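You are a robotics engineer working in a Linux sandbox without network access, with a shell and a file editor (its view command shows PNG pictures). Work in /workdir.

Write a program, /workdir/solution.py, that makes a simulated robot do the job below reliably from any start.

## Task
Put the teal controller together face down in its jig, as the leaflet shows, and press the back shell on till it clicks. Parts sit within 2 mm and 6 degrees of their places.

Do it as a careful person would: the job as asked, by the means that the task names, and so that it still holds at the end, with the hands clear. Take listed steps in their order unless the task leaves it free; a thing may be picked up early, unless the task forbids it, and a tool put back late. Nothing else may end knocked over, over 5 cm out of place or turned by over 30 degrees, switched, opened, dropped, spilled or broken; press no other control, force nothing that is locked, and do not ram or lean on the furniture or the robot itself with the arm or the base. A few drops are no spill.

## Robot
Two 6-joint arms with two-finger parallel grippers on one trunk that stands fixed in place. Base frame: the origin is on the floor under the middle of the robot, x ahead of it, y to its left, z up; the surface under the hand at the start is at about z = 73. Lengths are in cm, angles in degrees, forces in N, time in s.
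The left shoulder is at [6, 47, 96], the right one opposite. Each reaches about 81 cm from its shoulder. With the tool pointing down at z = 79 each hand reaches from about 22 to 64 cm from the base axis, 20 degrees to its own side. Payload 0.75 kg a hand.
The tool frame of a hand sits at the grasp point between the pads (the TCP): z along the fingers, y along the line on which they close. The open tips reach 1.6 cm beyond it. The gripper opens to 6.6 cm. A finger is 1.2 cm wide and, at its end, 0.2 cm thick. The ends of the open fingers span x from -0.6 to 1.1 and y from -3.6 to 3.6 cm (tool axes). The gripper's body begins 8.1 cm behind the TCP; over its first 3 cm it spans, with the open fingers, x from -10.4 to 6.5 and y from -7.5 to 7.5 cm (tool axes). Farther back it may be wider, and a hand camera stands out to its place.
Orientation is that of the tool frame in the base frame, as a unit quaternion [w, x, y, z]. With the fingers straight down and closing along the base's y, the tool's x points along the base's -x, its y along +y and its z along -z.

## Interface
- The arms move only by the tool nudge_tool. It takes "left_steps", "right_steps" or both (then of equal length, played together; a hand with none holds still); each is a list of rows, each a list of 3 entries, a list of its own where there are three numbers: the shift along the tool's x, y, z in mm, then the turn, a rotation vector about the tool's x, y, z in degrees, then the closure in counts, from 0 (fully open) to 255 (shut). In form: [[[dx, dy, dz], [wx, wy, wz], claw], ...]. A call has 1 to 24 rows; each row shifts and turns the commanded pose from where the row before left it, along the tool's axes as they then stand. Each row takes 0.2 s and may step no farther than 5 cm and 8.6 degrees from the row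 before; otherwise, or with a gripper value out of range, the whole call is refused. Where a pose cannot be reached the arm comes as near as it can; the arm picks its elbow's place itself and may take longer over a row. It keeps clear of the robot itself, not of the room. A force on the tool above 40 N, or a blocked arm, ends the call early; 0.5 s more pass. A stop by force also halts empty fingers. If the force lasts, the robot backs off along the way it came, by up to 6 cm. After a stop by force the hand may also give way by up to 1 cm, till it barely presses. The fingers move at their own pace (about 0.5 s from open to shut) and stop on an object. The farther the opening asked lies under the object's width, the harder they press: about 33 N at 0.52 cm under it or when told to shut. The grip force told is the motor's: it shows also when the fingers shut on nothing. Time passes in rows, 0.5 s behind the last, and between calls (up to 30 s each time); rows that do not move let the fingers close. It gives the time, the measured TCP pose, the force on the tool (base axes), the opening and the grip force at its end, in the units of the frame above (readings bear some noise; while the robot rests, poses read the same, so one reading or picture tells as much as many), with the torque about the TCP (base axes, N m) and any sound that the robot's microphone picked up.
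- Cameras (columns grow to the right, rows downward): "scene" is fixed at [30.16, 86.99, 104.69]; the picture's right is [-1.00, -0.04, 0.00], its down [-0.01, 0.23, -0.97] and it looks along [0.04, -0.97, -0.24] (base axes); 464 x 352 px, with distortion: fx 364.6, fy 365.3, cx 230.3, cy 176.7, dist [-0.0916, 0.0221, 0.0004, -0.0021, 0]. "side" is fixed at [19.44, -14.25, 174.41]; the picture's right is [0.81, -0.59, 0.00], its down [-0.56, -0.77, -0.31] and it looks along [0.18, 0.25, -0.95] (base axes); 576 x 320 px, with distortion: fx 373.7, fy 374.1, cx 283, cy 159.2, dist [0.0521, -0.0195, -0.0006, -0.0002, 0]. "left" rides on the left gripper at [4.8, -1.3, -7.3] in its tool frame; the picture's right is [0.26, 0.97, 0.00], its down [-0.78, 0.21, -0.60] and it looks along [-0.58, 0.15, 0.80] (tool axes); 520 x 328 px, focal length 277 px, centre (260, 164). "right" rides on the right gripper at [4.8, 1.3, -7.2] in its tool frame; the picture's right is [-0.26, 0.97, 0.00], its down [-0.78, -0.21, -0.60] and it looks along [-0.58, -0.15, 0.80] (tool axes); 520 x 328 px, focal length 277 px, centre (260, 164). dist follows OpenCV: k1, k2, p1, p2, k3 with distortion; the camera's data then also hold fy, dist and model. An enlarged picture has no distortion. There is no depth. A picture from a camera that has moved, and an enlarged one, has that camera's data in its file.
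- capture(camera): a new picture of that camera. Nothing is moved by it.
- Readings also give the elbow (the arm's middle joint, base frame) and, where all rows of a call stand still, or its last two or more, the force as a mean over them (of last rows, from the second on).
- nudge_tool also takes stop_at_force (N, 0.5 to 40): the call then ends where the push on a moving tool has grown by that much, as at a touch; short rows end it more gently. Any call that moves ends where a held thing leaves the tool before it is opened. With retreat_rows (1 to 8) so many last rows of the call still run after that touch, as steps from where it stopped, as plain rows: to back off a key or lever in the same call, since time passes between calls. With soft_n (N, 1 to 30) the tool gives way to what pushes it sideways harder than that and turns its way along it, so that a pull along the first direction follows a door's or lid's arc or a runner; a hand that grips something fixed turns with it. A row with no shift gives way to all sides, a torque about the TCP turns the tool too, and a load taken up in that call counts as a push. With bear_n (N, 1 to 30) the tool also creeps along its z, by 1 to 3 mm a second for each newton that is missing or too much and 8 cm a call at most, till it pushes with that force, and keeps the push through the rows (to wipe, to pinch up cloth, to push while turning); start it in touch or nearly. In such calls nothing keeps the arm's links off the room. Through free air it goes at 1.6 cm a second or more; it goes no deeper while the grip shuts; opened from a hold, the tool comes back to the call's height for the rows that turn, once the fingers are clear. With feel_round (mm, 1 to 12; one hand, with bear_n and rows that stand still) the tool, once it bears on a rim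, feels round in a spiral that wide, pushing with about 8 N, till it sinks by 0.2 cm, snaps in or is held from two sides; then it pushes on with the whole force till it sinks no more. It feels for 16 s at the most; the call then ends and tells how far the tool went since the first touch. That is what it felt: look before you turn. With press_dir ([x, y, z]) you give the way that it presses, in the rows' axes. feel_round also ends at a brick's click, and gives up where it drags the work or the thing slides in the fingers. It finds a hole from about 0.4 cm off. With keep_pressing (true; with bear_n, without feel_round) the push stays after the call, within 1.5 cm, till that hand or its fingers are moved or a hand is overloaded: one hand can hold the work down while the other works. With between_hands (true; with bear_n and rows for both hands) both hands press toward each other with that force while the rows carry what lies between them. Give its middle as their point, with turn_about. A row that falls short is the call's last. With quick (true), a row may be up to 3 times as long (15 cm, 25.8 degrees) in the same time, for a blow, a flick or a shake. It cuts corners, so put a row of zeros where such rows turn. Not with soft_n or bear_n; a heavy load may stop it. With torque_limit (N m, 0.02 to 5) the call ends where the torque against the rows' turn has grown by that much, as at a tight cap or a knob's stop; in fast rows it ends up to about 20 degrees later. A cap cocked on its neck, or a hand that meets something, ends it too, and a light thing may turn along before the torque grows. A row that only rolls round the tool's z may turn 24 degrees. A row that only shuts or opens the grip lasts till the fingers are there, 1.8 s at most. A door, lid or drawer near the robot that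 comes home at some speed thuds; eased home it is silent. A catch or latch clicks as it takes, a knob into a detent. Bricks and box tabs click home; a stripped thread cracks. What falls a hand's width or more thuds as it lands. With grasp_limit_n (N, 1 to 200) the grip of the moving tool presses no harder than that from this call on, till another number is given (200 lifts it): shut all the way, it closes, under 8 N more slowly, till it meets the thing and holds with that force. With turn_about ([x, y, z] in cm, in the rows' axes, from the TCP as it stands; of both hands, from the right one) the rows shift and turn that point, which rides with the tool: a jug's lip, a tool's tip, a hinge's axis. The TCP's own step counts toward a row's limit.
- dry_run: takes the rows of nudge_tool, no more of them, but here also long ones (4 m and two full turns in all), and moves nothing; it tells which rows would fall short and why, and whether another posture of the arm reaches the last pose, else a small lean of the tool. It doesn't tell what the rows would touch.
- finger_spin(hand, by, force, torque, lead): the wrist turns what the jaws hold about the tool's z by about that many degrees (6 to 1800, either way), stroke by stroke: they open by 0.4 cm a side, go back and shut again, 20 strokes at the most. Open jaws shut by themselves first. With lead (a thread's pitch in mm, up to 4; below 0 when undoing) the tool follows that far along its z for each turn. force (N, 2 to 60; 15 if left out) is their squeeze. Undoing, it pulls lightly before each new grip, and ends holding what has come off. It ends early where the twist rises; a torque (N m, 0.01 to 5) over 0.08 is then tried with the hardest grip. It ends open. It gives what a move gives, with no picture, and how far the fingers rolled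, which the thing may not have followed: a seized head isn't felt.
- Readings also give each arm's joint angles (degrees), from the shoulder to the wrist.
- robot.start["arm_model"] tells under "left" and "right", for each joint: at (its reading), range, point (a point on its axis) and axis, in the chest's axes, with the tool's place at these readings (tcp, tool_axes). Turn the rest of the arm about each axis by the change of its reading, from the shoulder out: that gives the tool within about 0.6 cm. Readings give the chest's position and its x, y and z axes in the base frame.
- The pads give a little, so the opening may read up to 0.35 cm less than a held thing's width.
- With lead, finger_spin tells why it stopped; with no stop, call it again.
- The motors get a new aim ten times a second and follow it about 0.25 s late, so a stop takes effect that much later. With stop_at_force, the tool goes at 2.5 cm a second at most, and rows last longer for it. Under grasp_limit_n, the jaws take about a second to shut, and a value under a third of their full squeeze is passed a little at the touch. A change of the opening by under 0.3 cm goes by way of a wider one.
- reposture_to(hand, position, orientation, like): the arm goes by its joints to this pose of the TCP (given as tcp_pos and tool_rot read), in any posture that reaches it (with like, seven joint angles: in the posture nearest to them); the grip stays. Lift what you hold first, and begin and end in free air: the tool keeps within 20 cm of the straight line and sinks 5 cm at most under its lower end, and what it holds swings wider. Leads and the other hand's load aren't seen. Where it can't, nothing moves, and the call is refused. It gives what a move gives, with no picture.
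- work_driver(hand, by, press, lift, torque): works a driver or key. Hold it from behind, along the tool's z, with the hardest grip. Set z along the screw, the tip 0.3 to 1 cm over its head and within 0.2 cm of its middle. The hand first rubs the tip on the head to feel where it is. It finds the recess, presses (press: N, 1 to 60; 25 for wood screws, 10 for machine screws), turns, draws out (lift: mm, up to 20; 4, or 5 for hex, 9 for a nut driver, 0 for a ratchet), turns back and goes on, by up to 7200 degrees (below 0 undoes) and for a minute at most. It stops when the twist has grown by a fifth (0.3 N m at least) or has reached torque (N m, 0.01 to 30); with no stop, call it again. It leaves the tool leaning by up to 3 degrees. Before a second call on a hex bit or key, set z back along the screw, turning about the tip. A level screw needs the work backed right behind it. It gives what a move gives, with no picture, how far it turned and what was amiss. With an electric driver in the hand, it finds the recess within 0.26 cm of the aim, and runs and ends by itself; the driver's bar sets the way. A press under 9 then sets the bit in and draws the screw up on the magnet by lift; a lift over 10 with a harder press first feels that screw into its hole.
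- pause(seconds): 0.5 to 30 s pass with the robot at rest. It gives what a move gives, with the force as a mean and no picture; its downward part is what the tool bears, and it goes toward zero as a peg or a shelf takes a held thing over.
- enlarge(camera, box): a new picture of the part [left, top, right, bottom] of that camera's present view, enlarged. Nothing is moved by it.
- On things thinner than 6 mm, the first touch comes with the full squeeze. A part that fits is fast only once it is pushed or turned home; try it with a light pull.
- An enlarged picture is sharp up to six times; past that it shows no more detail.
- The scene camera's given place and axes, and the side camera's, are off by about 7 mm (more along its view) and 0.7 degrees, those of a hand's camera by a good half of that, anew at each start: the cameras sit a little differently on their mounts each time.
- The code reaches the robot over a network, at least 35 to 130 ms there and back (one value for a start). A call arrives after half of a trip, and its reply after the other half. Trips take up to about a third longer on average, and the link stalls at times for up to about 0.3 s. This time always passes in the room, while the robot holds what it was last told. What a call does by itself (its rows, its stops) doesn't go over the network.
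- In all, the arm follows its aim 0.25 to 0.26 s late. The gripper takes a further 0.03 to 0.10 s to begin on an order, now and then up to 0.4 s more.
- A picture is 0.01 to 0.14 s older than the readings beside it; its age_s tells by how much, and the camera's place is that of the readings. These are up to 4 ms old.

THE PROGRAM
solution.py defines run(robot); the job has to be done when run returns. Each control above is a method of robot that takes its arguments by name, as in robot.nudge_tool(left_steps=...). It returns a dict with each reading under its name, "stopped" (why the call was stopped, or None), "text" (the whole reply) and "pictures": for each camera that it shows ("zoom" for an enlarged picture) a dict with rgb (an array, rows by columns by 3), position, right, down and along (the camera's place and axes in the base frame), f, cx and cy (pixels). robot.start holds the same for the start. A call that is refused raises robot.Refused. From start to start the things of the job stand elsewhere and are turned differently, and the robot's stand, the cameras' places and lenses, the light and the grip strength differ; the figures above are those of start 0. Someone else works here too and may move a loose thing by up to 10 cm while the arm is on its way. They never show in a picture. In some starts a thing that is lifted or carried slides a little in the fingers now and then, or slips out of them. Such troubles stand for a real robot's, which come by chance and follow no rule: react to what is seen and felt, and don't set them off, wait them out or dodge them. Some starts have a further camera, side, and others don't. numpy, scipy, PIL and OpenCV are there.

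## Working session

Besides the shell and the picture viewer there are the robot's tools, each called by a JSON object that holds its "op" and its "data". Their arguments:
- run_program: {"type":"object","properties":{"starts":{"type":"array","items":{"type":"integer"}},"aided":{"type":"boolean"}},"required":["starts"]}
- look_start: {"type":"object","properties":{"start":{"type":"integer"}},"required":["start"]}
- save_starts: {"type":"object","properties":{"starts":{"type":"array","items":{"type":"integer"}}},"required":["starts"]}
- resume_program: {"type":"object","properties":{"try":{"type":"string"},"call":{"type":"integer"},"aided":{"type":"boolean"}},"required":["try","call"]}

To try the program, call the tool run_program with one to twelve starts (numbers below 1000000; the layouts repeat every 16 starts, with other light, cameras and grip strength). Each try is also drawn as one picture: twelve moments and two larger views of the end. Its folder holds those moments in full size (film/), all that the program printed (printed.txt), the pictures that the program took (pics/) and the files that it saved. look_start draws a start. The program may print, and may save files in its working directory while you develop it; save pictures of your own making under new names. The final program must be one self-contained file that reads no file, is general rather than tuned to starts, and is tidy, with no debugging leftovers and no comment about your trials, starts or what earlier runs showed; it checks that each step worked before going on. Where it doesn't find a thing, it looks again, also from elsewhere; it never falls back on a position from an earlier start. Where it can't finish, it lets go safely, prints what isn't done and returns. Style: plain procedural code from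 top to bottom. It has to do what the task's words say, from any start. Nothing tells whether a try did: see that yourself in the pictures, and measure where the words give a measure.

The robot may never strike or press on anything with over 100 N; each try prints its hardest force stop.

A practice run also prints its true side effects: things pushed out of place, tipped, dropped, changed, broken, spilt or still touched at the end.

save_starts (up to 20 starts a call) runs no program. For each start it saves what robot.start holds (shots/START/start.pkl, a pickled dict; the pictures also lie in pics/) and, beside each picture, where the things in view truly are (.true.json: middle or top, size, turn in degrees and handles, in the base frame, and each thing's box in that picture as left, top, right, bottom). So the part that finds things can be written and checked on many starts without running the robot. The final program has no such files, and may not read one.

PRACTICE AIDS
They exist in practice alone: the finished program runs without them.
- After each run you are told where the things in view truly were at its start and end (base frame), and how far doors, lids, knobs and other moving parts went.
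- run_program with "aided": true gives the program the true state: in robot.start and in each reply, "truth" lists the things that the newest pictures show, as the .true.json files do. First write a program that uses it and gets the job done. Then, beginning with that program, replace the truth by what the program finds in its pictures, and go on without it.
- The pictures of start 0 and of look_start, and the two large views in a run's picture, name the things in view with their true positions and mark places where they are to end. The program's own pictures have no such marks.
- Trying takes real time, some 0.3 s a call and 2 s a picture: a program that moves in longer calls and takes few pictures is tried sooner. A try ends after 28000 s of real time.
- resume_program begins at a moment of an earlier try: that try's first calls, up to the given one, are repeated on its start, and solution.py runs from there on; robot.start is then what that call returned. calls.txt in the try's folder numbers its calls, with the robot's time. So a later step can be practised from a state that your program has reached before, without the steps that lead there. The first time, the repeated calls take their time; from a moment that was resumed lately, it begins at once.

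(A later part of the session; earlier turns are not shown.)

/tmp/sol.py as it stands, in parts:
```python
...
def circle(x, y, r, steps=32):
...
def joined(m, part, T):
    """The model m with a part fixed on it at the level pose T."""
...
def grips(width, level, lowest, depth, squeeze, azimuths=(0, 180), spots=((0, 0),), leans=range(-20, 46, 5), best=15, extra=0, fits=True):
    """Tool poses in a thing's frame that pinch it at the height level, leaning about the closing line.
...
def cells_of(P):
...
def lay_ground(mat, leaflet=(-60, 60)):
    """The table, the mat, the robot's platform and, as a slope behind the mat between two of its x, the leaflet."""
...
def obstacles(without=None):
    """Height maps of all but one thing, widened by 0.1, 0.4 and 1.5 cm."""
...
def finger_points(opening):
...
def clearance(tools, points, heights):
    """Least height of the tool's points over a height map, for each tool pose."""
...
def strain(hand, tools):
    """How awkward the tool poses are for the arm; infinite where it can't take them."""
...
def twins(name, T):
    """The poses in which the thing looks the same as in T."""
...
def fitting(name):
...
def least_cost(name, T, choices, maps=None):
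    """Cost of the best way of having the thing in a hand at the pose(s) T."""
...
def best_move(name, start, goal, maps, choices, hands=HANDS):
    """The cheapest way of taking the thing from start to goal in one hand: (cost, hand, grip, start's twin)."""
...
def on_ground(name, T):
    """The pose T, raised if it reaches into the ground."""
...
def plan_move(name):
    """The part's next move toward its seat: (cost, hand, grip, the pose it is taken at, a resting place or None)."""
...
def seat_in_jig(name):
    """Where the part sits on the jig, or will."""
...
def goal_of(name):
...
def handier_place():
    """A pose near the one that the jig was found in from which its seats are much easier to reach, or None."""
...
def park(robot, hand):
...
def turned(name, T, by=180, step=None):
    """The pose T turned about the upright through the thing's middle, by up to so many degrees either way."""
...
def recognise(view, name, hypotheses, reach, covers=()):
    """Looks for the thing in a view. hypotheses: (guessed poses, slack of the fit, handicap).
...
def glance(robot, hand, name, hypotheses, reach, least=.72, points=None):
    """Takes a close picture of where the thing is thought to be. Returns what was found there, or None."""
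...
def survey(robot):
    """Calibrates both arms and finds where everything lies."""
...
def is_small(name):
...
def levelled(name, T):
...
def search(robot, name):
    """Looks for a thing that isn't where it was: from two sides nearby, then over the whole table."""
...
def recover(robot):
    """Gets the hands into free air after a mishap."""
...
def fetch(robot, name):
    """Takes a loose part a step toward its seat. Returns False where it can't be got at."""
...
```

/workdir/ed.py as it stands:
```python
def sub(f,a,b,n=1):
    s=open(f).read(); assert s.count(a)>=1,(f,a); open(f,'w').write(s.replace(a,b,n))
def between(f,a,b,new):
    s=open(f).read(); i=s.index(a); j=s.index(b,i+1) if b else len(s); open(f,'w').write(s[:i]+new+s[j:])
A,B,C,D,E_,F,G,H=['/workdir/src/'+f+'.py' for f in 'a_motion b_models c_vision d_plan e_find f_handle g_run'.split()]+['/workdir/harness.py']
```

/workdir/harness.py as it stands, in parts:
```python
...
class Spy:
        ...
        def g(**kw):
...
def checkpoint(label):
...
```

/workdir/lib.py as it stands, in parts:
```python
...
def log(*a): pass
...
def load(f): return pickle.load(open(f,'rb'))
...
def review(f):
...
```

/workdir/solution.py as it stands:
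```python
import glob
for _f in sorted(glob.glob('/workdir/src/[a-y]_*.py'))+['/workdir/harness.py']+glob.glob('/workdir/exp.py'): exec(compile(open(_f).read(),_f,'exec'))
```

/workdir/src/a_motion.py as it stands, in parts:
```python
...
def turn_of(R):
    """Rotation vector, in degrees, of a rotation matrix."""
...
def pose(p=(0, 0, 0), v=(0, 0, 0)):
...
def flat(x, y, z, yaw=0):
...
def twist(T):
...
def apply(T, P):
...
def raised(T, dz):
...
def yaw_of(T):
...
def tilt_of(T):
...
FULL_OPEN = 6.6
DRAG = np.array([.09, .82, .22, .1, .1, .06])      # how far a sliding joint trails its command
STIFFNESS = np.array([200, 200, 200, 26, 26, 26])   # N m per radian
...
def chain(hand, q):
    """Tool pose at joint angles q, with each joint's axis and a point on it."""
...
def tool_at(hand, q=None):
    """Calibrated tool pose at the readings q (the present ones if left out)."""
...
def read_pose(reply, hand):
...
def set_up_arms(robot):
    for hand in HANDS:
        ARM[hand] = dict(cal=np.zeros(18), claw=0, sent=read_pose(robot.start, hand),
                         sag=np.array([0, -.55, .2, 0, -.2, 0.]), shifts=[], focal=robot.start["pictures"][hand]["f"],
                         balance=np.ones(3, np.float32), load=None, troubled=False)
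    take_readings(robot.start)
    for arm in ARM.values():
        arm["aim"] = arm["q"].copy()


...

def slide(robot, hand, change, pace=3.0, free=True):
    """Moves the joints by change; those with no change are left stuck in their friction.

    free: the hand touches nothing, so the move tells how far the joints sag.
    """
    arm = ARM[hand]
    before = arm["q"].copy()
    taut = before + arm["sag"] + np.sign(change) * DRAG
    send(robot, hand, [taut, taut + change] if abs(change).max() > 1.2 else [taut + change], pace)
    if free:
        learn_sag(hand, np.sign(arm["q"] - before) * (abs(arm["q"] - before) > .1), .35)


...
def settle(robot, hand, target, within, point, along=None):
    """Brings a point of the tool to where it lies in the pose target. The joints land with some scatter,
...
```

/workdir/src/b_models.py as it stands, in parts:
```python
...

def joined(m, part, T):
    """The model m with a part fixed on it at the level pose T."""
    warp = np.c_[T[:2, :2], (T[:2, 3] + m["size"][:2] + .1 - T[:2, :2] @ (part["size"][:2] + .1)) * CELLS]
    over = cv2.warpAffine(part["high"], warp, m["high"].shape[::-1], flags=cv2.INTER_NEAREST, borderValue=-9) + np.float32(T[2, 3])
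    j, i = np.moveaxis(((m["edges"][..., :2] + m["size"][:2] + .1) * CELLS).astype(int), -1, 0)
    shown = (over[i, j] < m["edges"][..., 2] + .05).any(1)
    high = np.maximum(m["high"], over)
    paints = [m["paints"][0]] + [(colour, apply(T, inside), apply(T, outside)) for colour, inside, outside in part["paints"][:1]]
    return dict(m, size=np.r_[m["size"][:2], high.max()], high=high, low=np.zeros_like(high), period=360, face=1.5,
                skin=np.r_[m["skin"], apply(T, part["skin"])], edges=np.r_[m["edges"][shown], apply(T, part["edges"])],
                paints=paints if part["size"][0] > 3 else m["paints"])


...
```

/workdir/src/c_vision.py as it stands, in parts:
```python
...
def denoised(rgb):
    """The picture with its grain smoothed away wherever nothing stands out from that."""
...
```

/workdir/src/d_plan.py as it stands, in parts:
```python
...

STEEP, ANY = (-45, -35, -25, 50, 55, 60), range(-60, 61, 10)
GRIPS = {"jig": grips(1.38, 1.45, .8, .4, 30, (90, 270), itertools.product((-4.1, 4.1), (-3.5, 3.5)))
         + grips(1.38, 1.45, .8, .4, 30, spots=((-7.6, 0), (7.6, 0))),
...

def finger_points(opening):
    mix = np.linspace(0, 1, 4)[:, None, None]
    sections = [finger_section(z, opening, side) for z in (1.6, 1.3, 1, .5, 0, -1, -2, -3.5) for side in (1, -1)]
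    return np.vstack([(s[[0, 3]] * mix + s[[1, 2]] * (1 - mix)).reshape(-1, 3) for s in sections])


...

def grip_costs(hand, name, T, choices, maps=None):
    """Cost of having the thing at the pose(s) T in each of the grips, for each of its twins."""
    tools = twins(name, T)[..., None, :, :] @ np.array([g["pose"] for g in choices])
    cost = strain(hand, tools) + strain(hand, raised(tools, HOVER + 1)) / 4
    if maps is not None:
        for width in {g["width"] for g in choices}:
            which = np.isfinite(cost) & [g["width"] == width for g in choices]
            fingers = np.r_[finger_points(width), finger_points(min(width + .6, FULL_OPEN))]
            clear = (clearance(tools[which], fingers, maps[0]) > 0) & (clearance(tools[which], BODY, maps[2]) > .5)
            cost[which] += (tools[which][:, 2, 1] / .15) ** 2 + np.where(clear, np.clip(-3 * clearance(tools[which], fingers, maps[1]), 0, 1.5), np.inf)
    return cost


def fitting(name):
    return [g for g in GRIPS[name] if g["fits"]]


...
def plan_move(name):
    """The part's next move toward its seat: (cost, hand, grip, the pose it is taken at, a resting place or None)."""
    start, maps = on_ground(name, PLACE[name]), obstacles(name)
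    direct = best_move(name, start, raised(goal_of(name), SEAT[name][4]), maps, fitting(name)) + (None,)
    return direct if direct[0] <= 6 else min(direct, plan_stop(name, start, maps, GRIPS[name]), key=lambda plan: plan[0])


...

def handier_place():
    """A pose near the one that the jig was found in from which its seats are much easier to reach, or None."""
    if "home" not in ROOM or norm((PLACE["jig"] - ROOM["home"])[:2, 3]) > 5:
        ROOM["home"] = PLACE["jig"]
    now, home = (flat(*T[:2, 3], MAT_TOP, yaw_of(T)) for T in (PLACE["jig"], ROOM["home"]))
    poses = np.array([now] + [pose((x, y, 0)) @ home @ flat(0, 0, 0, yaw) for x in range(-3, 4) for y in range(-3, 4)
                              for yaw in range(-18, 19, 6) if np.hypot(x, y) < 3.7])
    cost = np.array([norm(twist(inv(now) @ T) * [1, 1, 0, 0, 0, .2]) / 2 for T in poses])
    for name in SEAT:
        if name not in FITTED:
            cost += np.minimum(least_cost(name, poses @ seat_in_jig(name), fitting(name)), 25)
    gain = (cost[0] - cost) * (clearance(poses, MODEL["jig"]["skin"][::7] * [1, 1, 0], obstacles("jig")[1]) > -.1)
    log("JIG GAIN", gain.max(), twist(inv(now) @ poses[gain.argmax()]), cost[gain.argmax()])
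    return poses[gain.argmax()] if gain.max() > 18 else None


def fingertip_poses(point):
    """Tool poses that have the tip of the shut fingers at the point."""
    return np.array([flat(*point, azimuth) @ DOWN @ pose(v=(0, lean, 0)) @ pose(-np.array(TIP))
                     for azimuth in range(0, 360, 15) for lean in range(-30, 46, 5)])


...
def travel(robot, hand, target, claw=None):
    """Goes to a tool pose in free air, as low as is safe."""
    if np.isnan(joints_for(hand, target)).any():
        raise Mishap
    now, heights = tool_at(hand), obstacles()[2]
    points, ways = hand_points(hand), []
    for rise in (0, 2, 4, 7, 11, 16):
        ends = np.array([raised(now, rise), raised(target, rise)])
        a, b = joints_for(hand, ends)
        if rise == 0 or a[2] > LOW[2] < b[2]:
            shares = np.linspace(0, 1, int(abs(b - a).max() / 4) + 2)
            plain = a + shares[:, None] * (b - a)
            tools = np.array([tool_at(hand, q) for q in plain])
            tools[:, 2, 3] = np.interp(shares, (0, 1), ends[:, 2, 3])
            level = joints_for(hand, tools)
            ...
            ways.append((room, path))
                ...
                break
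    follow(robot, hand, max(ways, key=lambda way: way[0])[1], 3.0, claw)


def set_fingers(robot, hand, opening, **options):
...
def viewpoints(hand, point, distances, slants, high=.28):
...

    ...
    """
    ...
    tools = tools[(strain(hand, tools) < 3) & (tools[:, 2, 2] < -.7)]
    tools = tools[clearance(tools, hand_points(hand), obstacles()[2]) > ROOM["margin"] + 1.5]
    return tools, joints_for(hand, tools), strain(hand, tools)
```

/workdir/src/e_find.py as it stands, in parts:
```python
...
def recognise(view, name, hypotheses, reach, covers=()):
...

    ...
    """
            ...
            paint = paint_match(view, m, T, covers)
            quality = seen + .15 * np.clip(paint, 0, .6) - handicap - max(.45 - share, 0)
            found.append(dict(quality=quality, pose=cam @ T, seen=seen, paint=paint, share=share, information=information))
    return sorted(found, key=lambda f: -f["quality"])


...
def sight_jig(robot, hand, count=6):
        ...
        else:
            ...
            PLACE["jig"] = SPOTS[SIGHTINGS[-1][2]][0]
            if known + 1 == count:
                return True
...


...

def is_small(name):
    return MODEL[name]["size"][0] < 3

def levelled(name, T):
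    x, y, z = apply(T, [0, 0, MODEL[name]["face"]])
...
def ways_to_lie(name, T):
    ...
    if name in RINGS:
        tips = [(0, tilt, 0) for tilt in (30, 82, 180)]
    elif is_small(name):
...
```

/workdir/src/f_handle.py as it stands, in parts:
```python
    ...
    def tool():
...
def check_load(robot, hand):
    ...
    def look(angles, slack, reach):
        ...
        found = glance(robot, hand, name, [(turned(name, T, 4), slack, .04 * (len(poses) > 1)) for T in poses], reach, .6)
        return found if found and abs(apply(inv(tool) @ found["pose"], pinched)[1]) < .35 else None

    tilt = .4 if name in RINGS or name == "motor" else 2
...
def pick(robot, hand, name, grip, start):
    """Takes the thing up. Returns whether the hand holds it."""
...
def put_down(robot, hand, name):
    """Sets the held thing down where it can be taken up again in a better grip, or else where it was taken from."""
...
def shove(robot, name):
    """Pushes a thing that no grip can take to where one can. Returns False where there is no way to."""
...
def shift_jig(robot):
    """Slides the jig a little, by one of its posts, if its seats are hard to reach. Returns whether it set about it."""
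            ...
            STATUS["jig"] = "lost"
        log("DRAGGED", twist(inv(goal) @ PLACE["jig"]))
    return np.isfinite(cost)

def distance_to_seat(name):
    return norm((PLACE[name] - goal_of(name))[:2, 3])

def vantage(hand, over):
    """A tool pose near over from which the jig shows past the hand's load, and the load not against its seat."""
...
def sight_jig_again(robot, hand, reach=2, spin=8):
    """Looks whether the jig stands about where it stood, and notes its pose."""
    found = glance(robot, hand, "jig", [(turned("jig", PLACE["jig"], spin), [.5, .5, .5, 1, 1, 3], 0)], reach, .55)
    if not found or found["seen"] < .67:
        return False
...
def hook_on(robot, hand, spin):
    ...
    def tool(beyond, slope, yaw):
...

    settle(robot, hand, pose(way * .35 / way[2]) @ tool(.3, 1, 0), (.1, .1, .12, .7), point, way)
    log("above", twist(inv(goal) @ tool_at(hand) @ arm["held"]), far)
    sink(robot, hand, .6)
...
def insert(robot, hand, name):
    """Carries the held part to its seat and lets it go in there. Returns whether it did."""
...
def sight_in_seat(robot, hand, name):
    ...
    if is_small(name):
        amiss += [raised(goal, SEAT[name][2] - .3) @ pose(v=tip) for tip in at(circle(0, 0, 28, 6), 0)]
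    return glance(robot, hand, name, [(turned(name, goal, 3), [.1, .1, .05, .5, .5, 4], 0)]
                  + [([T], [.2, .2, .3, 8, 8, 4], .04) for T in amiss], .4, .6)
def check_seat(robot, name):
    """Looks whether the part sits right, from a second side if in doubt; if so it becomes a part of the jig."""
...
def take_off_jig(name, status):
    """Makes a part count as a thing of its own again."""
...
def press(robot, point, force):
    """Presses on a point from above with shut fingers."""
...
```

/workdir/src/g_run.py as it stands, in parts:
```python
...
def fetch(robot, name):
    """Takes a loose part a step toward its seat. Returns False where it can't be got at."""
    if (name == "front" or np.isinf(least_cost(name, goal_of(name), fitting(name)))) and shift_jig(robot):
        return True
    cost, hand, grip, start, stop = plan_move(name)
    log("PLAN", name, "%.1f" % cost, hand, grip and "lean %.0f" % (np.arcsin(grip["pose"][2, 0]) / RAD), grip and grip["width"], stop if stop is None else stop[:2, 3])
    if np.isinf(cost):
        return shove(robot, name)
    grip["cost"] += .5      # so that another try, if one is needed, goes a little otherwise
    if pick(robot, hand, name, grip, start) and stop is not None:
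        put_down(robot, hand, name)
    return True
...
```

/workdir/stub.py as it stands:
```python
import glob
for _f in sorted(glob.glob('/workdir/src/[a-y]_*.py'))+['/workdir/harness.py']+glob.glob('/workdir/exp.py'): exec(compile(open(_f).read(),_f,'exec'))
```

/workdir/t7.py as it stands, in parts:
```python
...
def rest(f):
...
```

```bash
cd /workdir && python3 - <<'X'
from ed import *
# B
sub(E_,'''            quality = seen + .15 * np.clip(paint, 0, .6) - handicap - max(.45 - share, 0)
''','''            skin = apply(cam @ T, m["skin"][::7])
            sunk = (min(ROOM["ground"][cells_of(skin)].min(), MAT_TOP) - skin[:, 2].min()) * (name != "jig")
            quality = seen + .15 * np.clip(paint, 0, .6) - handicap - max(.45 - share, 0) - .2 * max(sunk - .3, 0)
''')
# C
sub(A,'''DRAG = np''','''SAG = np.array([0, -.55, .2, 0, -.2, 0])           # how far each joint's command must lead to bear the arm's weight
DRAG = np''')
sub(A,'''sent=read_pose(robot.start, hand),
                         sag=np.array([0, -.55, .2, 0, -.2, 0.]), shifts=[], focal=robot.start["pictures"][hand]["f"],
                         balance''','''sent=read_pose(robot.start, hand), sag=SAG, shifts=[],
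                         focal=robot.start["pictures"][hand]["f"], balance''')
sub(A,'''def slide(robot''','''def resync(hand):
    """In free air, more lag than a joint can have shows that its command isn't where it was thought to be."""
    arm = ARM[hand]
    aim = arm["q"] + np.clip(arm["aim"] - arm["q"], SAG - DRAG - 1, SAG + DRAG + 1)
    log("RESYNC", aim - arm["aim"]) if abs(aim - arm["aim"]).max() > .3 else None
    arm.update(aim=aim, sent=chain(hand, aim)[0], sag=np.clip(arm["sag"], SAG - 1, SAG + 1))


def slide(robot''')
sub(D,'''way[0])[1], 3.0, claw)
''','''way[0])[1], 3.0, claw)
    resync(hand)
''')
X
cat >> lib.py <<'X'
lay_ground(flat(43,0,MAT_TOP,-90)); ROOM['ground'][:]=TABLE_TOP
X
cat > n5.py <<'X'
from lib import *
fs=sorted(glob.glob('runs/042_*/o/*.pkl')+glob.glob('runs/032_start[46]*/o/*.pkl'))
ims=[];lab=[]
for f in fs:
    d=load(f)
    if d.get('name') not in RINGS or d['reach']!=.3 or not d['found']: continue
    d,v=review(f); name=d['name']; v['image']=denoised(v['image']); h=v['hand']; tool=tool_at(h,v['q']); held=ARM[h]['held']
    a=recognise(v,name,d['hyp'],.3)[0]
    poses=[tool@pose(PINCH,(0,an,0))@pose(-np.array(PINCH))@held for an in (0,-13,13,-26,26)]
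    b=recognise(v,name,[(turned(name,T,4),[.2,.2,.2,6,6,6],.001) for T in poses],.3)[0]
    ang=turn_of((inv(tool)@b['pose'])[:3,:3]@held[:3,:3].T)
    if abs(ang[1])>5 or a['quality']<.82:
        print(f[5:],name[:3],'q %.2f -> %.2f'%(a['quality'],b['quality']),'ang',ang.round(0),'tilt %.0f'%tilt_of(a['pose']))
    else: print('.',end='')
X
time python3 n5.py
```

```text
032_start48/o/033.pkl pur q 0.85 -> 0.88 ang [ -6. -17.   1.] tilt 3
032_start48/o/034.pkl pur q 0.88 -> 0.90 ang [-12. -22.  -2.] tilt 3
032_start48/o/042.pkl ora q 0.92 -> 0.94 ang [-10. -16.   5.] tilt 2
032_start48/o/043.pkl ora q 0.89 -> 0.92 ang [ -6. -10.   0.] tilt 1
032_start48/o/051.pkl whi q 0.68 -> 0.75 ang [-5. -6.  3.] tilt 2
032_start48/o/055.pkl whi q 0.81 -> 0.83 ang [ 1. -4.  2.] tilt 2
.032_start48/o/064.pkl yel q 0.90 -> 0.89 ang [ -2. -18.  -7.] tilt 2
...032_start49/o/048.pkl ora q 0.89 -> 0.91 ang [-14. -24.   4.] tilt 2
032_start49/o/049.pkl ora q 0.91 -> 0.90 ang [ -3. -18.  -4.] tilt 1
032_start49/o/058.pkl whi q 0.76 -> 0.76 ang [ 1. -2.  0.] tilt 2
032_start49/o/059.pkl whi q 0.78 -> 0.77 ang [ 1.  0. -5.] tilt 0
032_start49/o/067.pkl yel q 0.89 -> 0.89 ang [-13. -23.   3.] tilt 3
...032_start60/o/053.pkl ora q 0.82 -> 0.83 ang [ 0. 12.  8.] tilt 2
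032_start60/o/054.pkl ora q 0.87 -> 0.89 ang [ 2. 11.  2.] tilt 1
032_start60/o/064.pkl whi q 0.68 -> 0.73 ang [ -1. -29.  -6.] tilt 2
032_start60/o/065.pkl whi q 0.80 -> 0.80 ang [-2. -1.  4.] tilt 2
..032_start61/o/038.pkl pur q 0.81 -> 0.81 ang [8. 3. 6.] tilt 1
.032_start61/o/047.pkl ora q 0.92 -> 0.86 ang [ 9. 20. -4.] tilt 3
..032_start61/o/059.pkl ora q 0.90 -> 0.91 ang [ 3. -8.  6.] tilt 2
032_start61/o/060.pkl ora q 0.89 -> 0.90 ang [ 4. -6.  1.] tilt 1
032_start61/o/068.pkl whi q 0.70 -> 0.73 ang [ -1. -28. -10.] tilt 1
032_start61/o/069.pkl whi q 0.78 -> 0.76 ang [ -5. -26.  -3.] tilt 1
032_start61/o/072.pkl whi q 0.74 -> 0.76 ang [ 9. -9.  3.] tilt 10
032_start61/o/073.pkl whi q 0.78 -> 0.81 ang [ 6.  6. -6.] tilt 1
032_start61/o/081.pkl yel q 0.79 -> 0.85 ang [ -6. -16.  -4.] tilt 2
032_start61/o/082.pkl yel q 0.74 -> 0.85 ang [ -4. -22.   5.] tilt 2
032_start61/o/085.pkl yel q 0.84 -> 0.89 ang [ 10. -18.  -2.] tilt 2
032_start61/o/086.pkl yel q 0.87 -> 0.91 ang [  7. -16.   1.] tilt 1
.032_start69/o/038.pkl pur q 0.82 -> 0.82 ang [-1. -2. -2.] tilt 2
032_start69/o/047.pkl ora q 0.93 -> 0.94 ang [ -8. -10.   0.] tilt 1
032_start69/o/048.pkl ora q 0.90 -> 0.92 ang [-1. -8. -9.] tilt 1
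032_start69/o/056.pkl whi q 0.72 -> 0.79 ang [-8.  5. -2.] tilt 9
032_start69/o/057.pkl whi q 0.75 -> 0.79 ang [ -4. -15.   2.] tilt 0
032_start69/o/065.pkl whi q 0.82 -> 0.85 ang [-10.   6.   5.] tilt 1
...032_start69/o/078.pkl yel q 0.84 -> 0.86 ang [ -5.  13. -13.] tilt 2
.042_start66/o/049.pkl pur q 0.89 -> 0.91 ang [ 4. 11.  4.] tilt 1
.....042_start66/o/071.pkl whi q 0.89 -> 0.85 ang [-10. -21.  -2.] tilt 1
....042_start66/o/089.pkl yel q 0.89 -> 0.92 ang [10. 19.  6.] tilt 78
042_start66/o/090.pkl yel q 0.90 -> 0.92 ang [ 8. 17.  8.] tilt 0
.042_start74/o/048.pkl pur q 0.79 -> 0.83 ang [ -5. -18.  -3.] tilt 2
042_start74/o/051.pkl pur q 0.85 -> 0.86 ang [  5. -16.  -0.] tilt 1
042_start74/o/052.pkl pur q 0.87 -> 0.86 ang [ 0. -7. -1.] tilt 2
042_start74/o/060.pkl pur q 0.84 -> 0.88 ang [ 4. -7. -7.] tilt 3
..042_start74/o/072.pkl ora q 0.88 -> 0.90 ang [  7. -11.  -2.] tilt 1
042_start74/o/073.pkl ora q 0.89 -> 0.91 ang [  4. -10.   3.] tilt 0
042_start74/o/081.pkl whi q 0.84 -> 0.85 ang [  6. -11.   4.] tilt 1
042_start74/o/082.pkl whi q 0.89 -> 0.91 ang [ 12. -12.  -4.] tilt 1
..042_start74/o/100.pkl yel q 0.83 -> 0.91 ang [-2. -6. -4.] tilt 72
042_start74/o/101.pkl yel q 0.79 -> 0.86 ang [-0. -5.  0.] tilt 3
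042_start74/o/109.pkl yel q 0.81 -> 0.92 ang [12. 20.  6.] tilt 1
042_start74/o/117.pkl yel q 0.69 -> 0.88 ang [  5. -13.   9.] tilt 1
042_start75/o/044.pkl pur q 0.87 -> 0.91 ang [ 13. -21.  -6.] tilt 2
042_start75/o/045.pkl pur q 0.86 -> 0.90 ang [  8. -21.   0.] tilt 0
042_start75/o/048.pkl pur q 0.86 -> 0.89 ang [  9. -12.  -2.] tilt 1
042_start75/o/049.pkl pur q 0.88 -> 0.89 ang [  6. -10.  -1.] tilt 1
042_start75/o/052.pkl pur q 0.80 -> 0.86 ang [  9. -29.  -1.] tilt 3
.042_start75/o/056.pkl pur q 0.86 -> 0.88 ang [  0. -15.   0.] tilt 9
042_start75/o/057.pkl pur q 0.86 -> 0.88 ang [  4. -16.  -5.] tilt 1
..042_start75/o/064.pkl pur q 0.88 -> 0.85 ang [  1. -26.  -2.] tilt 1
.042_start75/o/068.pkl pur q 0.91 -> 0.94 ang [  5. -12.   5.] tilt 2
042_start75/o/069.pkl pur q 0.92 -> 0.92 ang [  8. -12.  -5.] tilt 0
....042_start75/o/080.pkl pur q 0.89 -> 0.91 ang [ 3. -7.  4.] tilt 9
042_start75/o/081.pkl pur q 0.82 -> 0.84 ang [  1. -16.  -2.] tilt 0
.....042_start75/o/095.pkl pur q 0.88 -> 0.87 ang [ 14. -22.   3.] tilt 0
042_start75/o/098.pkl pur q 0.87 -> 0.89 ang [-3. -5. -2.] tilt 8
.042_start75/o/102.pkl pur q 0.88 -> 0.92 ang [  3. -12.   3.] tilt 1
042_start75/o/103.pkl pur q 0.88 -> 0.89 ang [  6. -13.   3.] tilt 1
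..........042_start75/o/126.pkl pur q 0.86 -> 0.84 ang [  0. -11.  -1.] tilt 2
042_start75/o/127.pkl pur q 0.87 -> 0.83 ang [-1. -7. -3.] tilt 0
.042_start75/o/131.pkl pur q 0.88 -> 0.89 ang [-0. -5. -2.] tilt 1
.042_start75/o/135.pkl pur q 0.81 -> 0.72 ang [ -8. -33.  -2.] tilt 2
042_start75/o/138.pkl pur q 0.68 -> 0.88 ang [-8. 13. -4.] tilt 20
042_start75/o/139.pkl pur q 0.70 -> 0.75 ang [  1. -20.   2.] tilt 1
..042_start75/o/146.pkl pur q 0.84 -> 0.85 ang [ 6. 10.  2.] tilt 9
...042_start75/o/154.pkl pur q 0.83 -> 0.90 ang [ -2.   8. -10.] tilt 17
..042_start75/o/159.pkl pur q 0.82 -> 0.82 ang [-1.  0.  1.] tilt 1
.....042_start78/o/050.pkl ora q 0.77 -> 0.78 ang [ 3. -3. -0.] tilt 1
......042_start79/o/044.pkl ora q 0.91 -> 0.92 ang [-10. -12.  -3.] tilt 1
.....
real	1m14.665s
user	1m4.018s
sys	0m1.311s
```

```bash
cd /workdir && grep -n 'PLAN back' -A22 runs/042_start66/log.txt | grep -v DEVIATE | head -34 | cut -c1-200; ls runs/042_start66/cp* runs/042_start75/cp* | tr '\n' ' '; grep -h 'jig r r2.0\|jig l r2.0' runs/032*/log.txt runs/042*/log.txt | awk '{for(i=1;i<=NF;i++){if($i=="share")s=$(i+1); if($i=="tilt")t=$(i+1); if($i=="seen")e=$(i+1)}; if(s<.45||t>1.5) printf "%s/%s/%s ",s,e,t}'
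```

```text
384: 909.6 c567 PLAN back 0.5 right lean 25 5.8 None
385- 918.1 c570 see#133 back r r1.5 q 0.95 seen 0.86 paint 1.00 share 0.76 next 0.95 [ 35.58 -27.82  73.52] yaw -84.7 tilt 1.0 err [-0.03 -0.12] yaw 0.3 tilt(true) 0 z -0.08 0.2s
386- 920.0 c572 settled 2 [ 0.09 -0.42  0.33 -0.14 -0.19 -0.15]
387- 920.0 c573 see#134 back r r0.6 q 0.94 seen 0.85 paint 1.00 share 0.72 next 0.94 [ 35.6  -27.79  73.54] yaw -84.7 tilt 1.2 err [-0.01 -0.09] yaw 0.3 tilt(true) 0 z -0.06 0.2s
388- 927.3 c582 settled 9 [-0.38 -0.01 -1.38 -0.14  0.02 -0.34]
389- 928.8 c583 shut 5.73 17.8 grip error [-0.04  0.   -0.08 -0.25  0.14 -0.45]
390- 930.1 c585 see#135 back r r0.3 q 0.95 seen 0.86 paint 1.00 share 0.51 next 0.95 [ 35.21 -27.72  74.8 ] yaw 94.5 tilt 0.3  0.2s
391- 930.1 c585 held change [ 0.02  0.01  0.07  1.34  0.62 -0.08] opening 5.73
392- 940.2 c588 see#136 back r r0.3 q 0.94 seen 0.85 paint 1.00 share 0.51 next 0.94 [43.75 -6.18 83.27] yaw -91.0 tilt 2.7  0.2s
393- 940.2 c588 held change [ 0.05  0.09  0.19 -0.57  2.58 -1.48] opening 5.73
394- 940.2 c589 see#137 jig r r2.0 q 0.68 seen 0.79 paint 0.73 share 0.26 next 0.68 [53.37 -7.74 73.82] yaw -88.0 tilt 3.6  0.2s
395- 940.2 c589 jig change [-0.07 -0.18  0.14 -2.7   1.83  0.99]
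396- 943.9 c590 CHECKPOINT over back
397- 945.6 c592 settled 2 [ 0.24 -0.21 -0.11 -0.09 -0.15 -0.  ]
398- 951.9 c599 settled 7 [ 0.15 -0.73 -0.86 -0.18  0.43 -0.27]
399- 951.9 c599 above [-0.41  0.47  0.76 -2.2  -1.2   0.2 ] [-1.  1.]
400- 953.2 c600 sunk [-0.35  0.38  0.26 -2.56 -1.12  0.02] [-8.2 -5.   4.3]
401- 954.9 c601 stroke [-0.02 -0.17  0.17 -3.   -1.1   0.03] [6.1 4.  6. ]
402- 956.7 c602 stroke [ 0.04 -0.25  0.17 -3.12 -1.7   0.21] [-1.1  2.2  6.6]
403- 958.4 c603 stroke [ 0.05 -0.28  0.14 -2.12 -1.31  0.15] [1.2 2.7 6.5]
404- 960.2 c604 stroke [ 0.06 -0.31  0.08 -1.31 -0.76  0.21] [0.  1.9 6.8]
405- 961.9 c605 stroke [ 0.07 -0.33  0.04 -0.63 -0.6   0.16] [0.6 2.6 6.9]
406- 963.7 c606 stroke [-0.19 -0.13 -0.05 -0.04  0.22 -0.52] [-13.2  -8.8  10.5]
--
414: 978.0 c616 PLAN back 33.6 right lean 5 5.8 None
415- 981.4 c618 see#142 back r r1.5 q 0.96 seen 0.87 paint 1.00 share 0.58 next 0.96 [53.06 -7.61 75.81] yaw -87.1 tilt 1.0 err [ 0.07 -0.22] yaw -0.1 tilt(true) 0 z 0.01 0.2s
416- 983.5 c620 settled 2 [ 0.36  0.66 -0.02  0.32 -0.27 -0.03]
417- 983.5 c621 see#143 back r r0.6 q 0.92 seen 0.83 paint 1.00 share 0.60 next 0.92 [53.09 -7.74 75.96] yaw -86.8 tilt 2.5 err [ 0.1  -0.37] yaw 0.2 tilt(true) 0 z 0.16 0.3s
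418- 991.6 c631 settled 10 [ 0.77 -0.31 -1.16  0.21 -0.46 -0.03]
419- 992.7 c632 shut 5.73 20.1 grip error [ 0.01  0.   -0.06  1.07  0.51 -0.01]
420- 994.0 c634 see#144 back r r0.3 q 0.94 seen 0.85 paint 1.00 share 0.45 next 0.94 [53.14 -7.68 77.49] yaw -87.1 tilt 0.1  0.2s
421- 994.0 c634 held change [-0.07  0.03  0.14  0.94 -2.07 -0.48] opening 5.73
422- 996.1 c635 CHECKPOINT over back
423- 999.4 c639 settled 4 [-0.18  0.36  0.38 -0.04  0.    0.05]
runs/042_start66/cp139.pkl runs/042_start66/cp152.pkl runs/042_start66/cp186.pkl runs/042_start66/cp205.pkl runs/042_start66/cp222.pkl runs/042_start66/cp237.pkl runs/042_start66/cp282.pkl runs/042_start66/cp299.pkl runs/042_start66/cp346.pkl runs/042_start66/cp364.pkl runs/042_start66/cp417.pkl runs/042_start66/cp430.pkl runs/042_start66/cp447.pkl runs/042_start66/cp464.pkl runs/042_start66/cp478.pkl runs/042_start66/cp498.pkl runs/042_start66/cp516.pkl runs/042_start66/cp536.pkl runs/042_start66/cp550.pkl runs/042_start66/cp567.pkl runs/042_start66/cp590.pkl runs/042_start66/cp635.pkl runs/042_start66/cp648.pkl runs/042_start66/cp664.pkl runs/042_start66/cp675.pkl runs/042_start66/cp691.pkl runs/042_start66/cp71.pkl runs/042_start66/cp711.pkl runs/042_start75/cp134.pkl runs/042_start75/cp151.pkl runs/042_start75/cp165.pkl runs/042_start75/cp178.pkl runs/042_start75/cp72.pkl 0.32/0.82/0.7 0.40/0.83/0.5 0.22/0.83/0.8 0.33/0.83/1.8 0.17/0.82/0.6 0.30/0.81/0.1 0.31/0.84/0.9 0.44/0.85/0.3 0.26/0.82/2.3 0.37/0.79/1.0 0.28/0.84/0.3 0.41/0.85/0.9 0.44/0.84/0.5 0.40/0.83/0.4 0.35/0.85/0.6 0.40/0.83/0.8 0.37/0.80/0.9 0.34/0.81/1.8 0.33/0.80/0.4 0.40/0.83/0.8 0.31/0.81/0.7 0.41/0.78/1.3 0.29/0.77/1.0 0.30/0.82/0.4 0.37/0.82/1.0 0.31/0.81/0.9 0.38/0.81/0.8 0.26/0.80/1.1 0.31/0.78/0.8 0.30/0.84/1.1 0.37/0.82/0.6 0.39/0.84/0.6 0.43/0.81/0.5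 0.30/0.72/2.7 0.38/0.84/0.4 0.36/0.81/0.2 0.39/0.83/0.4 0.39/0.82/1.5 0.37/0.77/1.4 0.27/0.82/0.9 0.33/0.80/2.1 0.42/0.81/2.1 0.41/0.80/0.2 0.42/0.78/2.2 0.31/0.79/0.7 0.33/0.83/0.9 0.33/0.77/1.3 0.37/0.81/1.7 0.30/0.74/2.9 0.37/0.85/0.8 0.39/0.84/1.1 0.41/0.84/0.3 0.36/0.77/0.5 0.40/0.81/0.5 0.37/0.82/1.7 0.29/0.84/0.3 0.29/0.85/0.9 0.24/0.85/0.6 0.37/0.81/0.7 0.26/0.79/3.6 0.29/0.80/0.4 0.44/0.82/0.6 0.45/0.25/2.4 0.33/0.79/0.6 0.32/0.81/0.6 0.43/0.83/1.3 0.40/0.84/0.3 0.27/0.86/1.3 0.42/0.76/1.1 0.39/0.75/1.0 0.28/0.81/1.1 0.37/0.77/0.6 0.42/0.83/1.0 0.29/0.83/0.6 0.40/0.83/1.6 0.43/0.82/1.8 0.29/0.79/2.5 
```

```bash
cd /workdir && cat > n6.py <<'X'
from lib import *
import re
R=[]
for run in sorted(glob.glob('runs/042_*')+glob.glob('runs/032_start[46]*')):
  L=open(run+'/log.txt').read()
  for n in re.findall(r'see#(\d+) jig . r2.0',L):
    d,v=review(run+'/o/%03d.pkl'%int(n))
    if not d['found'] or d['found'][0]['seen']<.67 or d['found'][0]['share']>.42: continue
    v['image']=denoised(v['image']); G=d['hyp'][0][0]; G0=G[len(G)//2]; out=[]
    for sl,lev in (([.5,.5,.5,1,1,3],0),([.5,.5,.1,.25,.25,2],1),([.5,.5,.05,.1,.1,2],1)):
        T0=flat(*G0[:2,3],MAT_TOP,yaw_of(G0)) if lev else G0
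        x=recognise(v,'jig',[(turned('jig',T0,8),sl,0)],2)[0]
        top=apply(x['pose'],[0,0,2.2]); out+=[tilt_of(x['pose']),x['seen'],*(top-apply(G0,[0,0,2.2]))]
    R.append(out)
    if out[0]>1.6 or out[1]-out[6]>.02: print(run[5:],n,ARM[v['hand']]['load'],'%.2f'%x['share'],np.array(out))
R=np.array(R); print(len(R),'rms',np.sqrt((R**2).mean(0)))
X
time python3 n6.py
```

```text
032_start48 112 motor 0.33 [ 1.81  0.83  0.05 -0.03  0.15  1.3   0.83  0.03 -0.01  0.09  0.36  0.81  0.    0.01 -0.02]
032_start49 109 motor 0.26 [ 1.91  0.59 -1.41 -0.27  0.02  1.14  0.82 -0.01 -0.17  0.25  0.28  0.81 -0.02 -0.15  0.24]
032_start60 17 front 0.27 [ 0.94  0.83 -0.03 -0.01  0.08  0.6   0.81 -0.03 -0.01  0.09  0.13  0.81 -0.02 -0.02  0.1 ]
032_start60 84 sheet 0.34 [ 2.09  0.8   0.04 -0.09 -0.11  1.01  0.79  0.01 -0.09 -0.02  0.2   0.78 -0.   -0.09  0.04]
032_start60 93 board 0.42 [ 2.08  0.81  0.15 -0.09  0.32  1.35  0.81  0.04 -0.06  0.14  0.27  0.77 -0.05 -0.03  0.01]
032_start61 123 motor 0.37 [ 1.71  0.82  0.08 -0.04  0.15  1.25  0.82  0.05 -0.04  0.08  0.41  0.81  0.02 -0.04 -0.02]
032_start61 132 back 0.29 [ 2.9   0.74  0.15  0.01  0.46  1.5   0.74 -0.01  0.01  0.22  0.34  0.71 -0.14  0.01  0.05]
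032_start69 21 front 0.37 [ 0.75  0.84  0.04 -0.04  0.16  0.57  0.81  0.02 -0.05  0.13  0.22  0.84 -0.   -0.03  0.08]
032_start69 124 back 0.37 [ 1.7   0.82  0.21 -0.02  0.27  1.13  0.82  0.15 -0.02  0.2   0.22  0.79  0.05 -0.02  0.08]
042_start66 137 back 0.26 [ 3.63  0.8  -0.07 -0.01  0.13  0.9   0.78 -0.07 -0.03  0.25  0.15  0.78  0.06 -0.04 -0.09]
042_start79 130 back 0.29 [ 2.54  0.79  0.01  0.07 -0.    0.57  0.79 -0.03  0.05  0.08  0.12  0.78 -0.04  0.05  0.1 ]
41 rms [1.32 0.81 0.23 0.07 0.14 0.64 0.81 0.05 0.05 0.1  0.16 0.81 0.05 0.05 0.07]
real	0m39.185s
user	0m34.437s
sys	0m0.740s
```

```bash
cd /workdir && python3 - <<'X'
from ed import *
# D
between(D,'def grip_costs(','def fitting(','''def cramp(tools, width, maps):
    """How awkward the room makes the tool poses for fingers that hold this width; infinite where they don't fit."""
    fingers = np.r_[finger_points(width), finger_points(min(width + .6, FULL_OPEN))]
    clear = (clearance(tools, fingers, maps[0]) > 0) & (clearance(tools, BODY, maps[2]) > .5)
    return (tools[:, 2, 1] / .15) ** 2 + np.where(clear, np.clip(-3 * clearance(tools, fingers, maps[1]), 0, 1.5), np.inf)


def grip_costs(hand, name, T, choices, maps=None):
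    """Cost of having the thing at the pose(s) T in each of the grips, for each of its twins."""
    tools = twins(name, T)[..., None, :, :] @ np.array([g["pose"] for g in choices])
    cost = strain(hand, tools) + strain(hand, raised(tools, HOVER + 1)) / 4
    if maps is not None:
        for width in {g["width"] for g in choices}:
            which = np.isfinite(cost) & [g["width"] == width for g in choices]
            cost[which] += cramp(tools[which], width, maps)
    return cost


''')
between(D,'def handier_place(','def fingertip_poses','''def handier_place():
    """A pose near the one that the jig was found in from which its seats are much easier to reach, or None."""
    if "home" not in ROOM or norm((PLACE["jig"] - ROOM["left at"])[:2, 3]) > 2:       # someone else has moved it
        ROOM["home"] = ROOM["left at"] = PLACE["jig"]
    now, home = (flat(*T[:2, 3], MAT_TOP, yaw_of(T)) for T in (PLACE["jig"], ROOM["home"]))
    poses = np.array([now] + [pose((x, y, 0)) @ home @ flat(0, 0, 0, yaw) for x in range(-3, 4) for y in range(-3, 4)
                              for yaw in range(-18, 19, 6) if np.hypot(x, y) < 3.7])
    cost, maps = np.array([norm(twist(inv(now) @ T) * [1, 1, 0, 0, 0, .2]) / 2 for T in poses]), obstacles()
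    for name in SEAT:
        if name not in FITTED:
            choices, seat = fitting(name), raised(seat_in_jig(name), SEAT[name][4])
            own = np.array([g["cost"] + cramp(twins(name, PLACE["jig"] @ seat) @ g["pose"], g["width"], maps) for g in choices]).T
            cost += np.minimum(np.min([(grip_costs(hand, name, poses @ seat, choices) + own).min((1, 2)) for hand in HANDS], 0), 25)
    gain = (cost[0] - cost) * (clearance(poses, MODEL["jig"]["skin"][::7] * [1, 1, 0], obstacles("jig")[1]) > -.1)
    log("JIG GAIN", gain.max(), twist(inv(now) @ poses[gain.argmax()]), cost[gain.argmax()])
    return poses[gain.argmax()] if gain.max() > 18 else None


''')
sub(D,'''STEEP, ANY =''','''def jig_grips():
    """Grips on the jig's posts that keep the fingers off a shell in it."""
    found = grips(1.38, 1.45, .8, .4, 30, (90, 270), itertools.product((-4.1, 4.1), (-3.65, 3.65)))
    found += grips(1.38, 1.45, .8, .4, 30, spots=((-7.75, 0), (7.75, 0)))
    return [g for g in found if not (abs(apply(g["pose"], finger_points(2))) < (7.05, 2.95, 2.5)).all(1).any()]


STEEP, ANY =''')
between(D,'GRIPS = {"jig"','         "front"','GRIPS = {"jig": jig_grips(),\n')
s=open(D).read(); i=s.index('def finger_points('); j=s.index('BODY = '); fp=s[i:j]; open(D,'w').write(s[:i]+s[j:])
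open(B,'a').write('\n\n'+fp.rstrip()+'\n')
sub(F,'''        log("DRAGGED"''','''        ROOM["left at"] = PLACE["jig"]
        log("DRAGGED"''')
sub(G,'''    if (name == "front" or np.isinf(least_cost(name, goal_of(name), fitting(name)))) and shift_jig(robot):
''','''    awkward = least_cost(name, raised(goal_of(name), SEAT[name][4]), fitting(name), obstacles(name)) > 10
    if (awkward or name == "front") and shift_jig(robot):
''')
# E
sub(F,'''    found = glance(robot, hand, "jig", [(turned("jig", PLACE["jig"], spin), [.5, .5, .5, 1, 1, 3], 0)], reach, .55)
''','''    guesses = turned("jig", levelled("jig", PLACE["jig"]), spin)
    found = glance(robot, hand, "jig", [(guesses, [.5, .5, .1, .2, .2, 2], 0)], reach, .5)
''')
sub(F,'''    settle(robot, hand, pose(way * .35 / way[2]) @ tool(.3, 1, 0), (.1, .1, .12, .7), point, way)
''','''    if not settle(robot, hand, pose(way * .35 / way[2]) @ tool(.3, 1, 0), (.1, .1, .12, .7), point, way):
        return False
''')
sub(D,'''    start, maps = on_ground(name, PLACE[name]), obstacles(name)
    direct = best_move(name, start, raised(goal_of(name), SEAT[name][4]), maps, fitting(name)) + (None,)
''','''    start, goal, maps = on_ground(name, PLACE[name]), raised(goal_of(name), SEAT[name][4]), obstacles(name)
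    if distance_to_seat(name) < 1.5 and not is_small(name):     # the fingers pass the jig there as they did when they let go
        start = raised(start, max(goal[2, 3] + .15 - start[2, 3], 0))
    direct = best_move(name, start, goal, maps, fitting(name)) + (None,)
''')
s=open(F).read(); i=s.index('def distance_to_seat('); j=s.index('def vantage('); fp=s[i:j]; open(F,'w').write(s[:i]+s[j:])
sub(D,'def handier_place(',fp+'def handier_place(')
s=open(E_).read(); i=s.index('def is_small('); j=s.index('def levelled('); fp=s[i:j]; open(E_,'w').write(s[:i]+s[j:])
sub(B,'def joined(',fp+'def joined(')
# F
sub(F,'''        return found if found and abs(apply(inv(tool) @ found["pose"], pinched)[1]) < .35 else None
''','''        if found:       # it can't move along the closing line, and any other long way needs a clear sighting
            spot = apply(inv(tool) @ found["pose"], pinched)
            if abs(spot[1]) < .35 and (found["quality"] > .72 or norm(spot - apply(arm["held"], pinched)) < .35):
                return found
        return None
''')
# G
sub(G,'''    if np.isinf(cost):
        return shove(robot, name)
''','''    if np.isinf(cost):
        if not shove(robot, name):      # it may lie otherwise than it seemed to
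            STATUS[name] = "laid" if distance_to_seat(name) < .3 else "lost"
        return True
''')
sub(F,'''        amiss += [raised(goal, SEAT[name][2] - .3) @ pose(v=tip) for tip in at(circle(0, 0, 28, 6), 0)]
''','''        amiss += [raised(goal, SEAT[name][2] - .3) @ pose(v=tip) for tip in at(np.r_[circle(0, 0, 24, 6), circle(0, 0, 46, 8)], 0)]
''')
sub(E_,'for tilt in (30, 82, 180)','for tilt in (25, 50, 82, 180)')
X
sed -n '/^def fetch/,/^def next_step/p' src/g_run.py; python3 - <<'X'
from t7 import *
print(len(GRIPS['jig']),sorted({round(np.arcsin(g['pose'][2,0])/RAD) for g in GRIPS['jig']}))
for cp in ('runs/042_start75/cp72.pkl','runs/042_start75/cp178.pkl','runs/042_start74/cp72.pkl','runs/042_start66/cp71.pkl'):
    if not os.path.exists(cp): cp=sorted(glob.glob(os.path.dirname(cp)+'/cp??.pkl'))[0]
    rest(cp); ROOM.pop('home',None); t=time.time(); g=handier_place(); print(cp,PLACE['jig'][:2,3],g is not None and (g[:2,3],yaw_of(g)),time.time()-t)
    if g is not None:
        m=best_move("jig", on_ground("jig", PLACE["jig"]), g, obstacles("jig"), GRIPS["jig"]); print(m[0],m[1],twist(m[2]['pose']))
        for T in (PLACE['jig'],g):
            PLACE['jig']=T; print([round(float(least_cost(n, raised(goal_of(n), SEAT[n][4]), fitting(n), obstacles(n))),1) for n in SEAT if n not in FITTED])
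X
```

```text
def fetch(robot, name):
    """Takes a loose part a step toward its seat. Returns False where it can't be got at."""
    awkward = least_cost(name, raised(goal_of(name), SEAT[name][4]), fitting(name), obstacles(name)) > 10
    if (awkward or name == "front") and shift_jig(robot):
        return True
    cost, hand, grip, start, stop = plan_move(name)
    log("PLAN", name, "%.1f" % cost, hand, grip and "lean %.0f" % (np.arcsin(grip["pose"][2, 0]) / RAD), grip and grip["width"], stop if stop is None else stop[:2, 3])
    if np.isinf(cost):
        if not shove(robot, name):      # it may lie otherwise than it seemed to
            STATUS[name] = "laid" if distance_to_seat(name) < .3 else "lost"
        return True
    grip["cost"] += .5      # so that another try, if one is needed, goes a little otherwise
    if pick(robot, hand, name, grip, start) and stop is not None:
        put_down(robot, hand, name)
    return True


def next_step(robot, name):
66 [-20, -15, 5, 10, 15, 20, 25, 30, 35, 40, 45]
runs/042_start75/cp72.pkl [56.85 -6.58] (array([53.85, -8.58]), np.float64(-96.7709378636328)) 5.285098314285278
0.36867422543958056 right [   4.1    -4.36    2.47 -116.4  -116.4   -20.53]
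[3.0, 1.1, 1.6, 2.2, 2.3, 1.5, 2.7, 2.5, 11.9, 0.9, 2.1]
[0.4, 0.2, 0.6, 1.0, 0.9, 0.5, 0.3, 0.2, 1.0, 0.0, 0.2]
runs/042_start75/cp178.pkl [60.9  -7.66] (array([57.9 , -9.66]), np.float64(-99.92191059199324)) 3.3729372024536133
0.7498663768581395 right [   8.55    0.      2.4     0.   -155.      0.  ]
[inf, 10.6, 14.6, 18.3, 2.7, 2.6, inf, 1.0, 2.1]
[10.6, 2.0, 2.8, 2.4, 1.0, 1.0, 3.6, 0.2, 0.9]
runs/042_start74/cp69.pkl [54.74 -8.07] (array([ 51.74, -10.07]), np.float64(-92.03157972751046)) 3.6913836002349854
0.3000032156328091 right [   4.1    -4.27    2.53 -119.27 -119.27  -15.7 ]
[3.8, 0.6, 0.6, 0.9, 1.1, 0.6, 3.0, 2.8, 6.6, 0.9, 2.0]
[0.1, 0.0, 0.1, 0.3, 0.3, 0.1, 0.0, 0.0, 0.4, 0.0, 0.0]
runs/042_start66/cp71.pkl [56.82 -6.33] (array([53.82, -8.33]), np.float64(-91.41514381471116)) 2.952718496322632
0.3555527805760668 right [  -4.1     4.27    2.53  119.27 -119.27   15.7 ]
[inf, 1.5, 1.4, 1.8, 2.1, 1.2, inf, 3.6, 7.1, 6.3, inf]
[0.6, 0.3, 0.5, 0.9, 0.9, 0.6, 0.5, 0.5, 1.4, 0.0, 0.5]
```

```bash
cd /workdir && python3 - <<'X'
from ed import *
sub(D,'gain.max() > 18','gain.max() > 12')
sub(A,'''    arm = ARM[hand]
    arm["claw"] =''','''    arm = ARM[hand]
    if np.isnan(aims).any():
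        raise Mishap
    arm["claw"] =''')
sub(D,'''    arm = ARM[hand]
    way = np.tanh(''','''    arm = ARM[hand]
    if not path:
        raise Mishap
    way = np.tanh(''')
sub(D,'''ROOM["margin"] + 1.5]
''','''ROOM["margin"] + 1.5]
    if not len(tools):
        raise Mishap
''')
sub(E_,'if known + 1 == count:','if known + 1 >= count:')
between(G,'def fetch(',None,'''def fetch(robot, name):
    """Takes a loose part a step toward its seat."""
    awkward = least_cost(name, raised(goal_of(name), SEAT[name][4]), fitting(name), obstacles(name)) > 10
    if (awkward or name == "front") and shift_jig(robot):
        return
    cost, hand, grip, start, stop = plan_move(name)
    log("PLAN", name, "%.1f" % cost, hand, grip and "lean %.0f" % (np.arcsin(grip["pose"][2, 0]) / RAD), grip and grip["width"], stop if stop is None else stop[:2, 3])
    if np.isfinite(cost):
        grip["cost"] += .5      # so that another try, if one is needed, goes a little otherwise
        if pick(robot, hand, name, grip, start) and stop is not None:
            put_down(robot, hand, name)
    elif not shove(robot, name):        # it may lie otherwise than it seemed to
        STATUS[name] = "laid" if distance_to_seat(name) < .3 else "lost"


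def next_step(robot, name):
    """Does what the part's present state calls for. Returns False where a thing can't be found."""
    recover(robot)
    holder = next((hand for hand in HANDS if ARM[hand]["load"]), None)
    if holder:
        if not insert(robot, holder, name):
            put_down(robot, holder, name)
    elif STATUS["jig"] == "lost":
        return search(robot, "jig")
    elif STATUS[name] == "lost":
        return search(robot, name)
    elif STATUS[name] == "laid":
        check_seat(robot, name)
    else:
        fetch(robot, name)
    return True


def fit_part(robot, name):
    """Gets one part into its seat. Returns whether it sits there."""
    misses = 0
    for _ in range(40):
        if STATUS[name] == "fitted" or misses == 2:
            break
        with suppress(Mishap):
            misses += not next_step(robot, name)
    return STATUS[name] == "fitted"


def press_home(robot):
    """Presses the back shell down: in the middle, and at its ends if it hasn't clicked yet. Returns whether it has."""
    for x in (0, 4, -4):
        with suppress(Mishap):
            recover(robot)
            press(robot, apply(goal_of("back"), [x, 0, 1.7]), 20)
        if CLICKS:
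            return True
    return False


def get_ready(robot):
    """Surveys the table, afresh if that fails. Returns whether the jig was found."""
    for _ in range(3):
        with suppress(Mishap):
            recover(robot)
            if survey(robot):
                return True
    return False


def assemble(robot):
    """Does the job. Returns whether it is done."""
    if not get_ready(robot):
        return False
    checkpoint("surveyed")
    for name in SEAT:
        if not fit_part(robot, name):
            return False
        checkpoint("done " + name)
    for _ in range(5):
        if press_home(robot):
            return True
        take_off_jig("back", "loose")
        if not fit_part(robot, "back"):
            break
    return False


def clear_hands(robot):
    """Puts down whatever is still held and takes both hands away."""
    for _ in range(3):
        with suppress(Mishap, robot.Refused):
            recover(robot)
            for hand in HANDS:
                if ARM[hand]["load"]:
                    put_down(robot, hand, ARM[hand]["load"])
                park(robot, hand)
            return


def run(robot):
    set_up_arms(robot)
    try:
        done = assemble(robot)
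    except Exception as error:
        log("CRASH", traceback.format_exc())
        print("The work was cut short:", repr(error))
        done = False
    clear_hands(robot)
    if done:
        print("The controller is put together and its back shell has clicked home.")
    else:
        missing = ", ".join(part for part in SEAT if part not in FITTED)
        print("Not done: the back shell hasn't clicked home." + (" Parts that aren't in: " + missing if missing else ""))
''')
sub(A,'import re\n','import re\nfrom contextlib import suppress\n')
X
python3 build.py v/b.py && python3 -c "
import ast,sys
t=ast.parse(open('/workdir/v/b.py').read())
exec(open('/workdir/v/b.py').read())"; python3 -m pyflakes v/b.py 2>&1 | head; cmp stub.py solution.py
```

```text
2014 lines; longest 151
python3.13: No module named pyflakes
```

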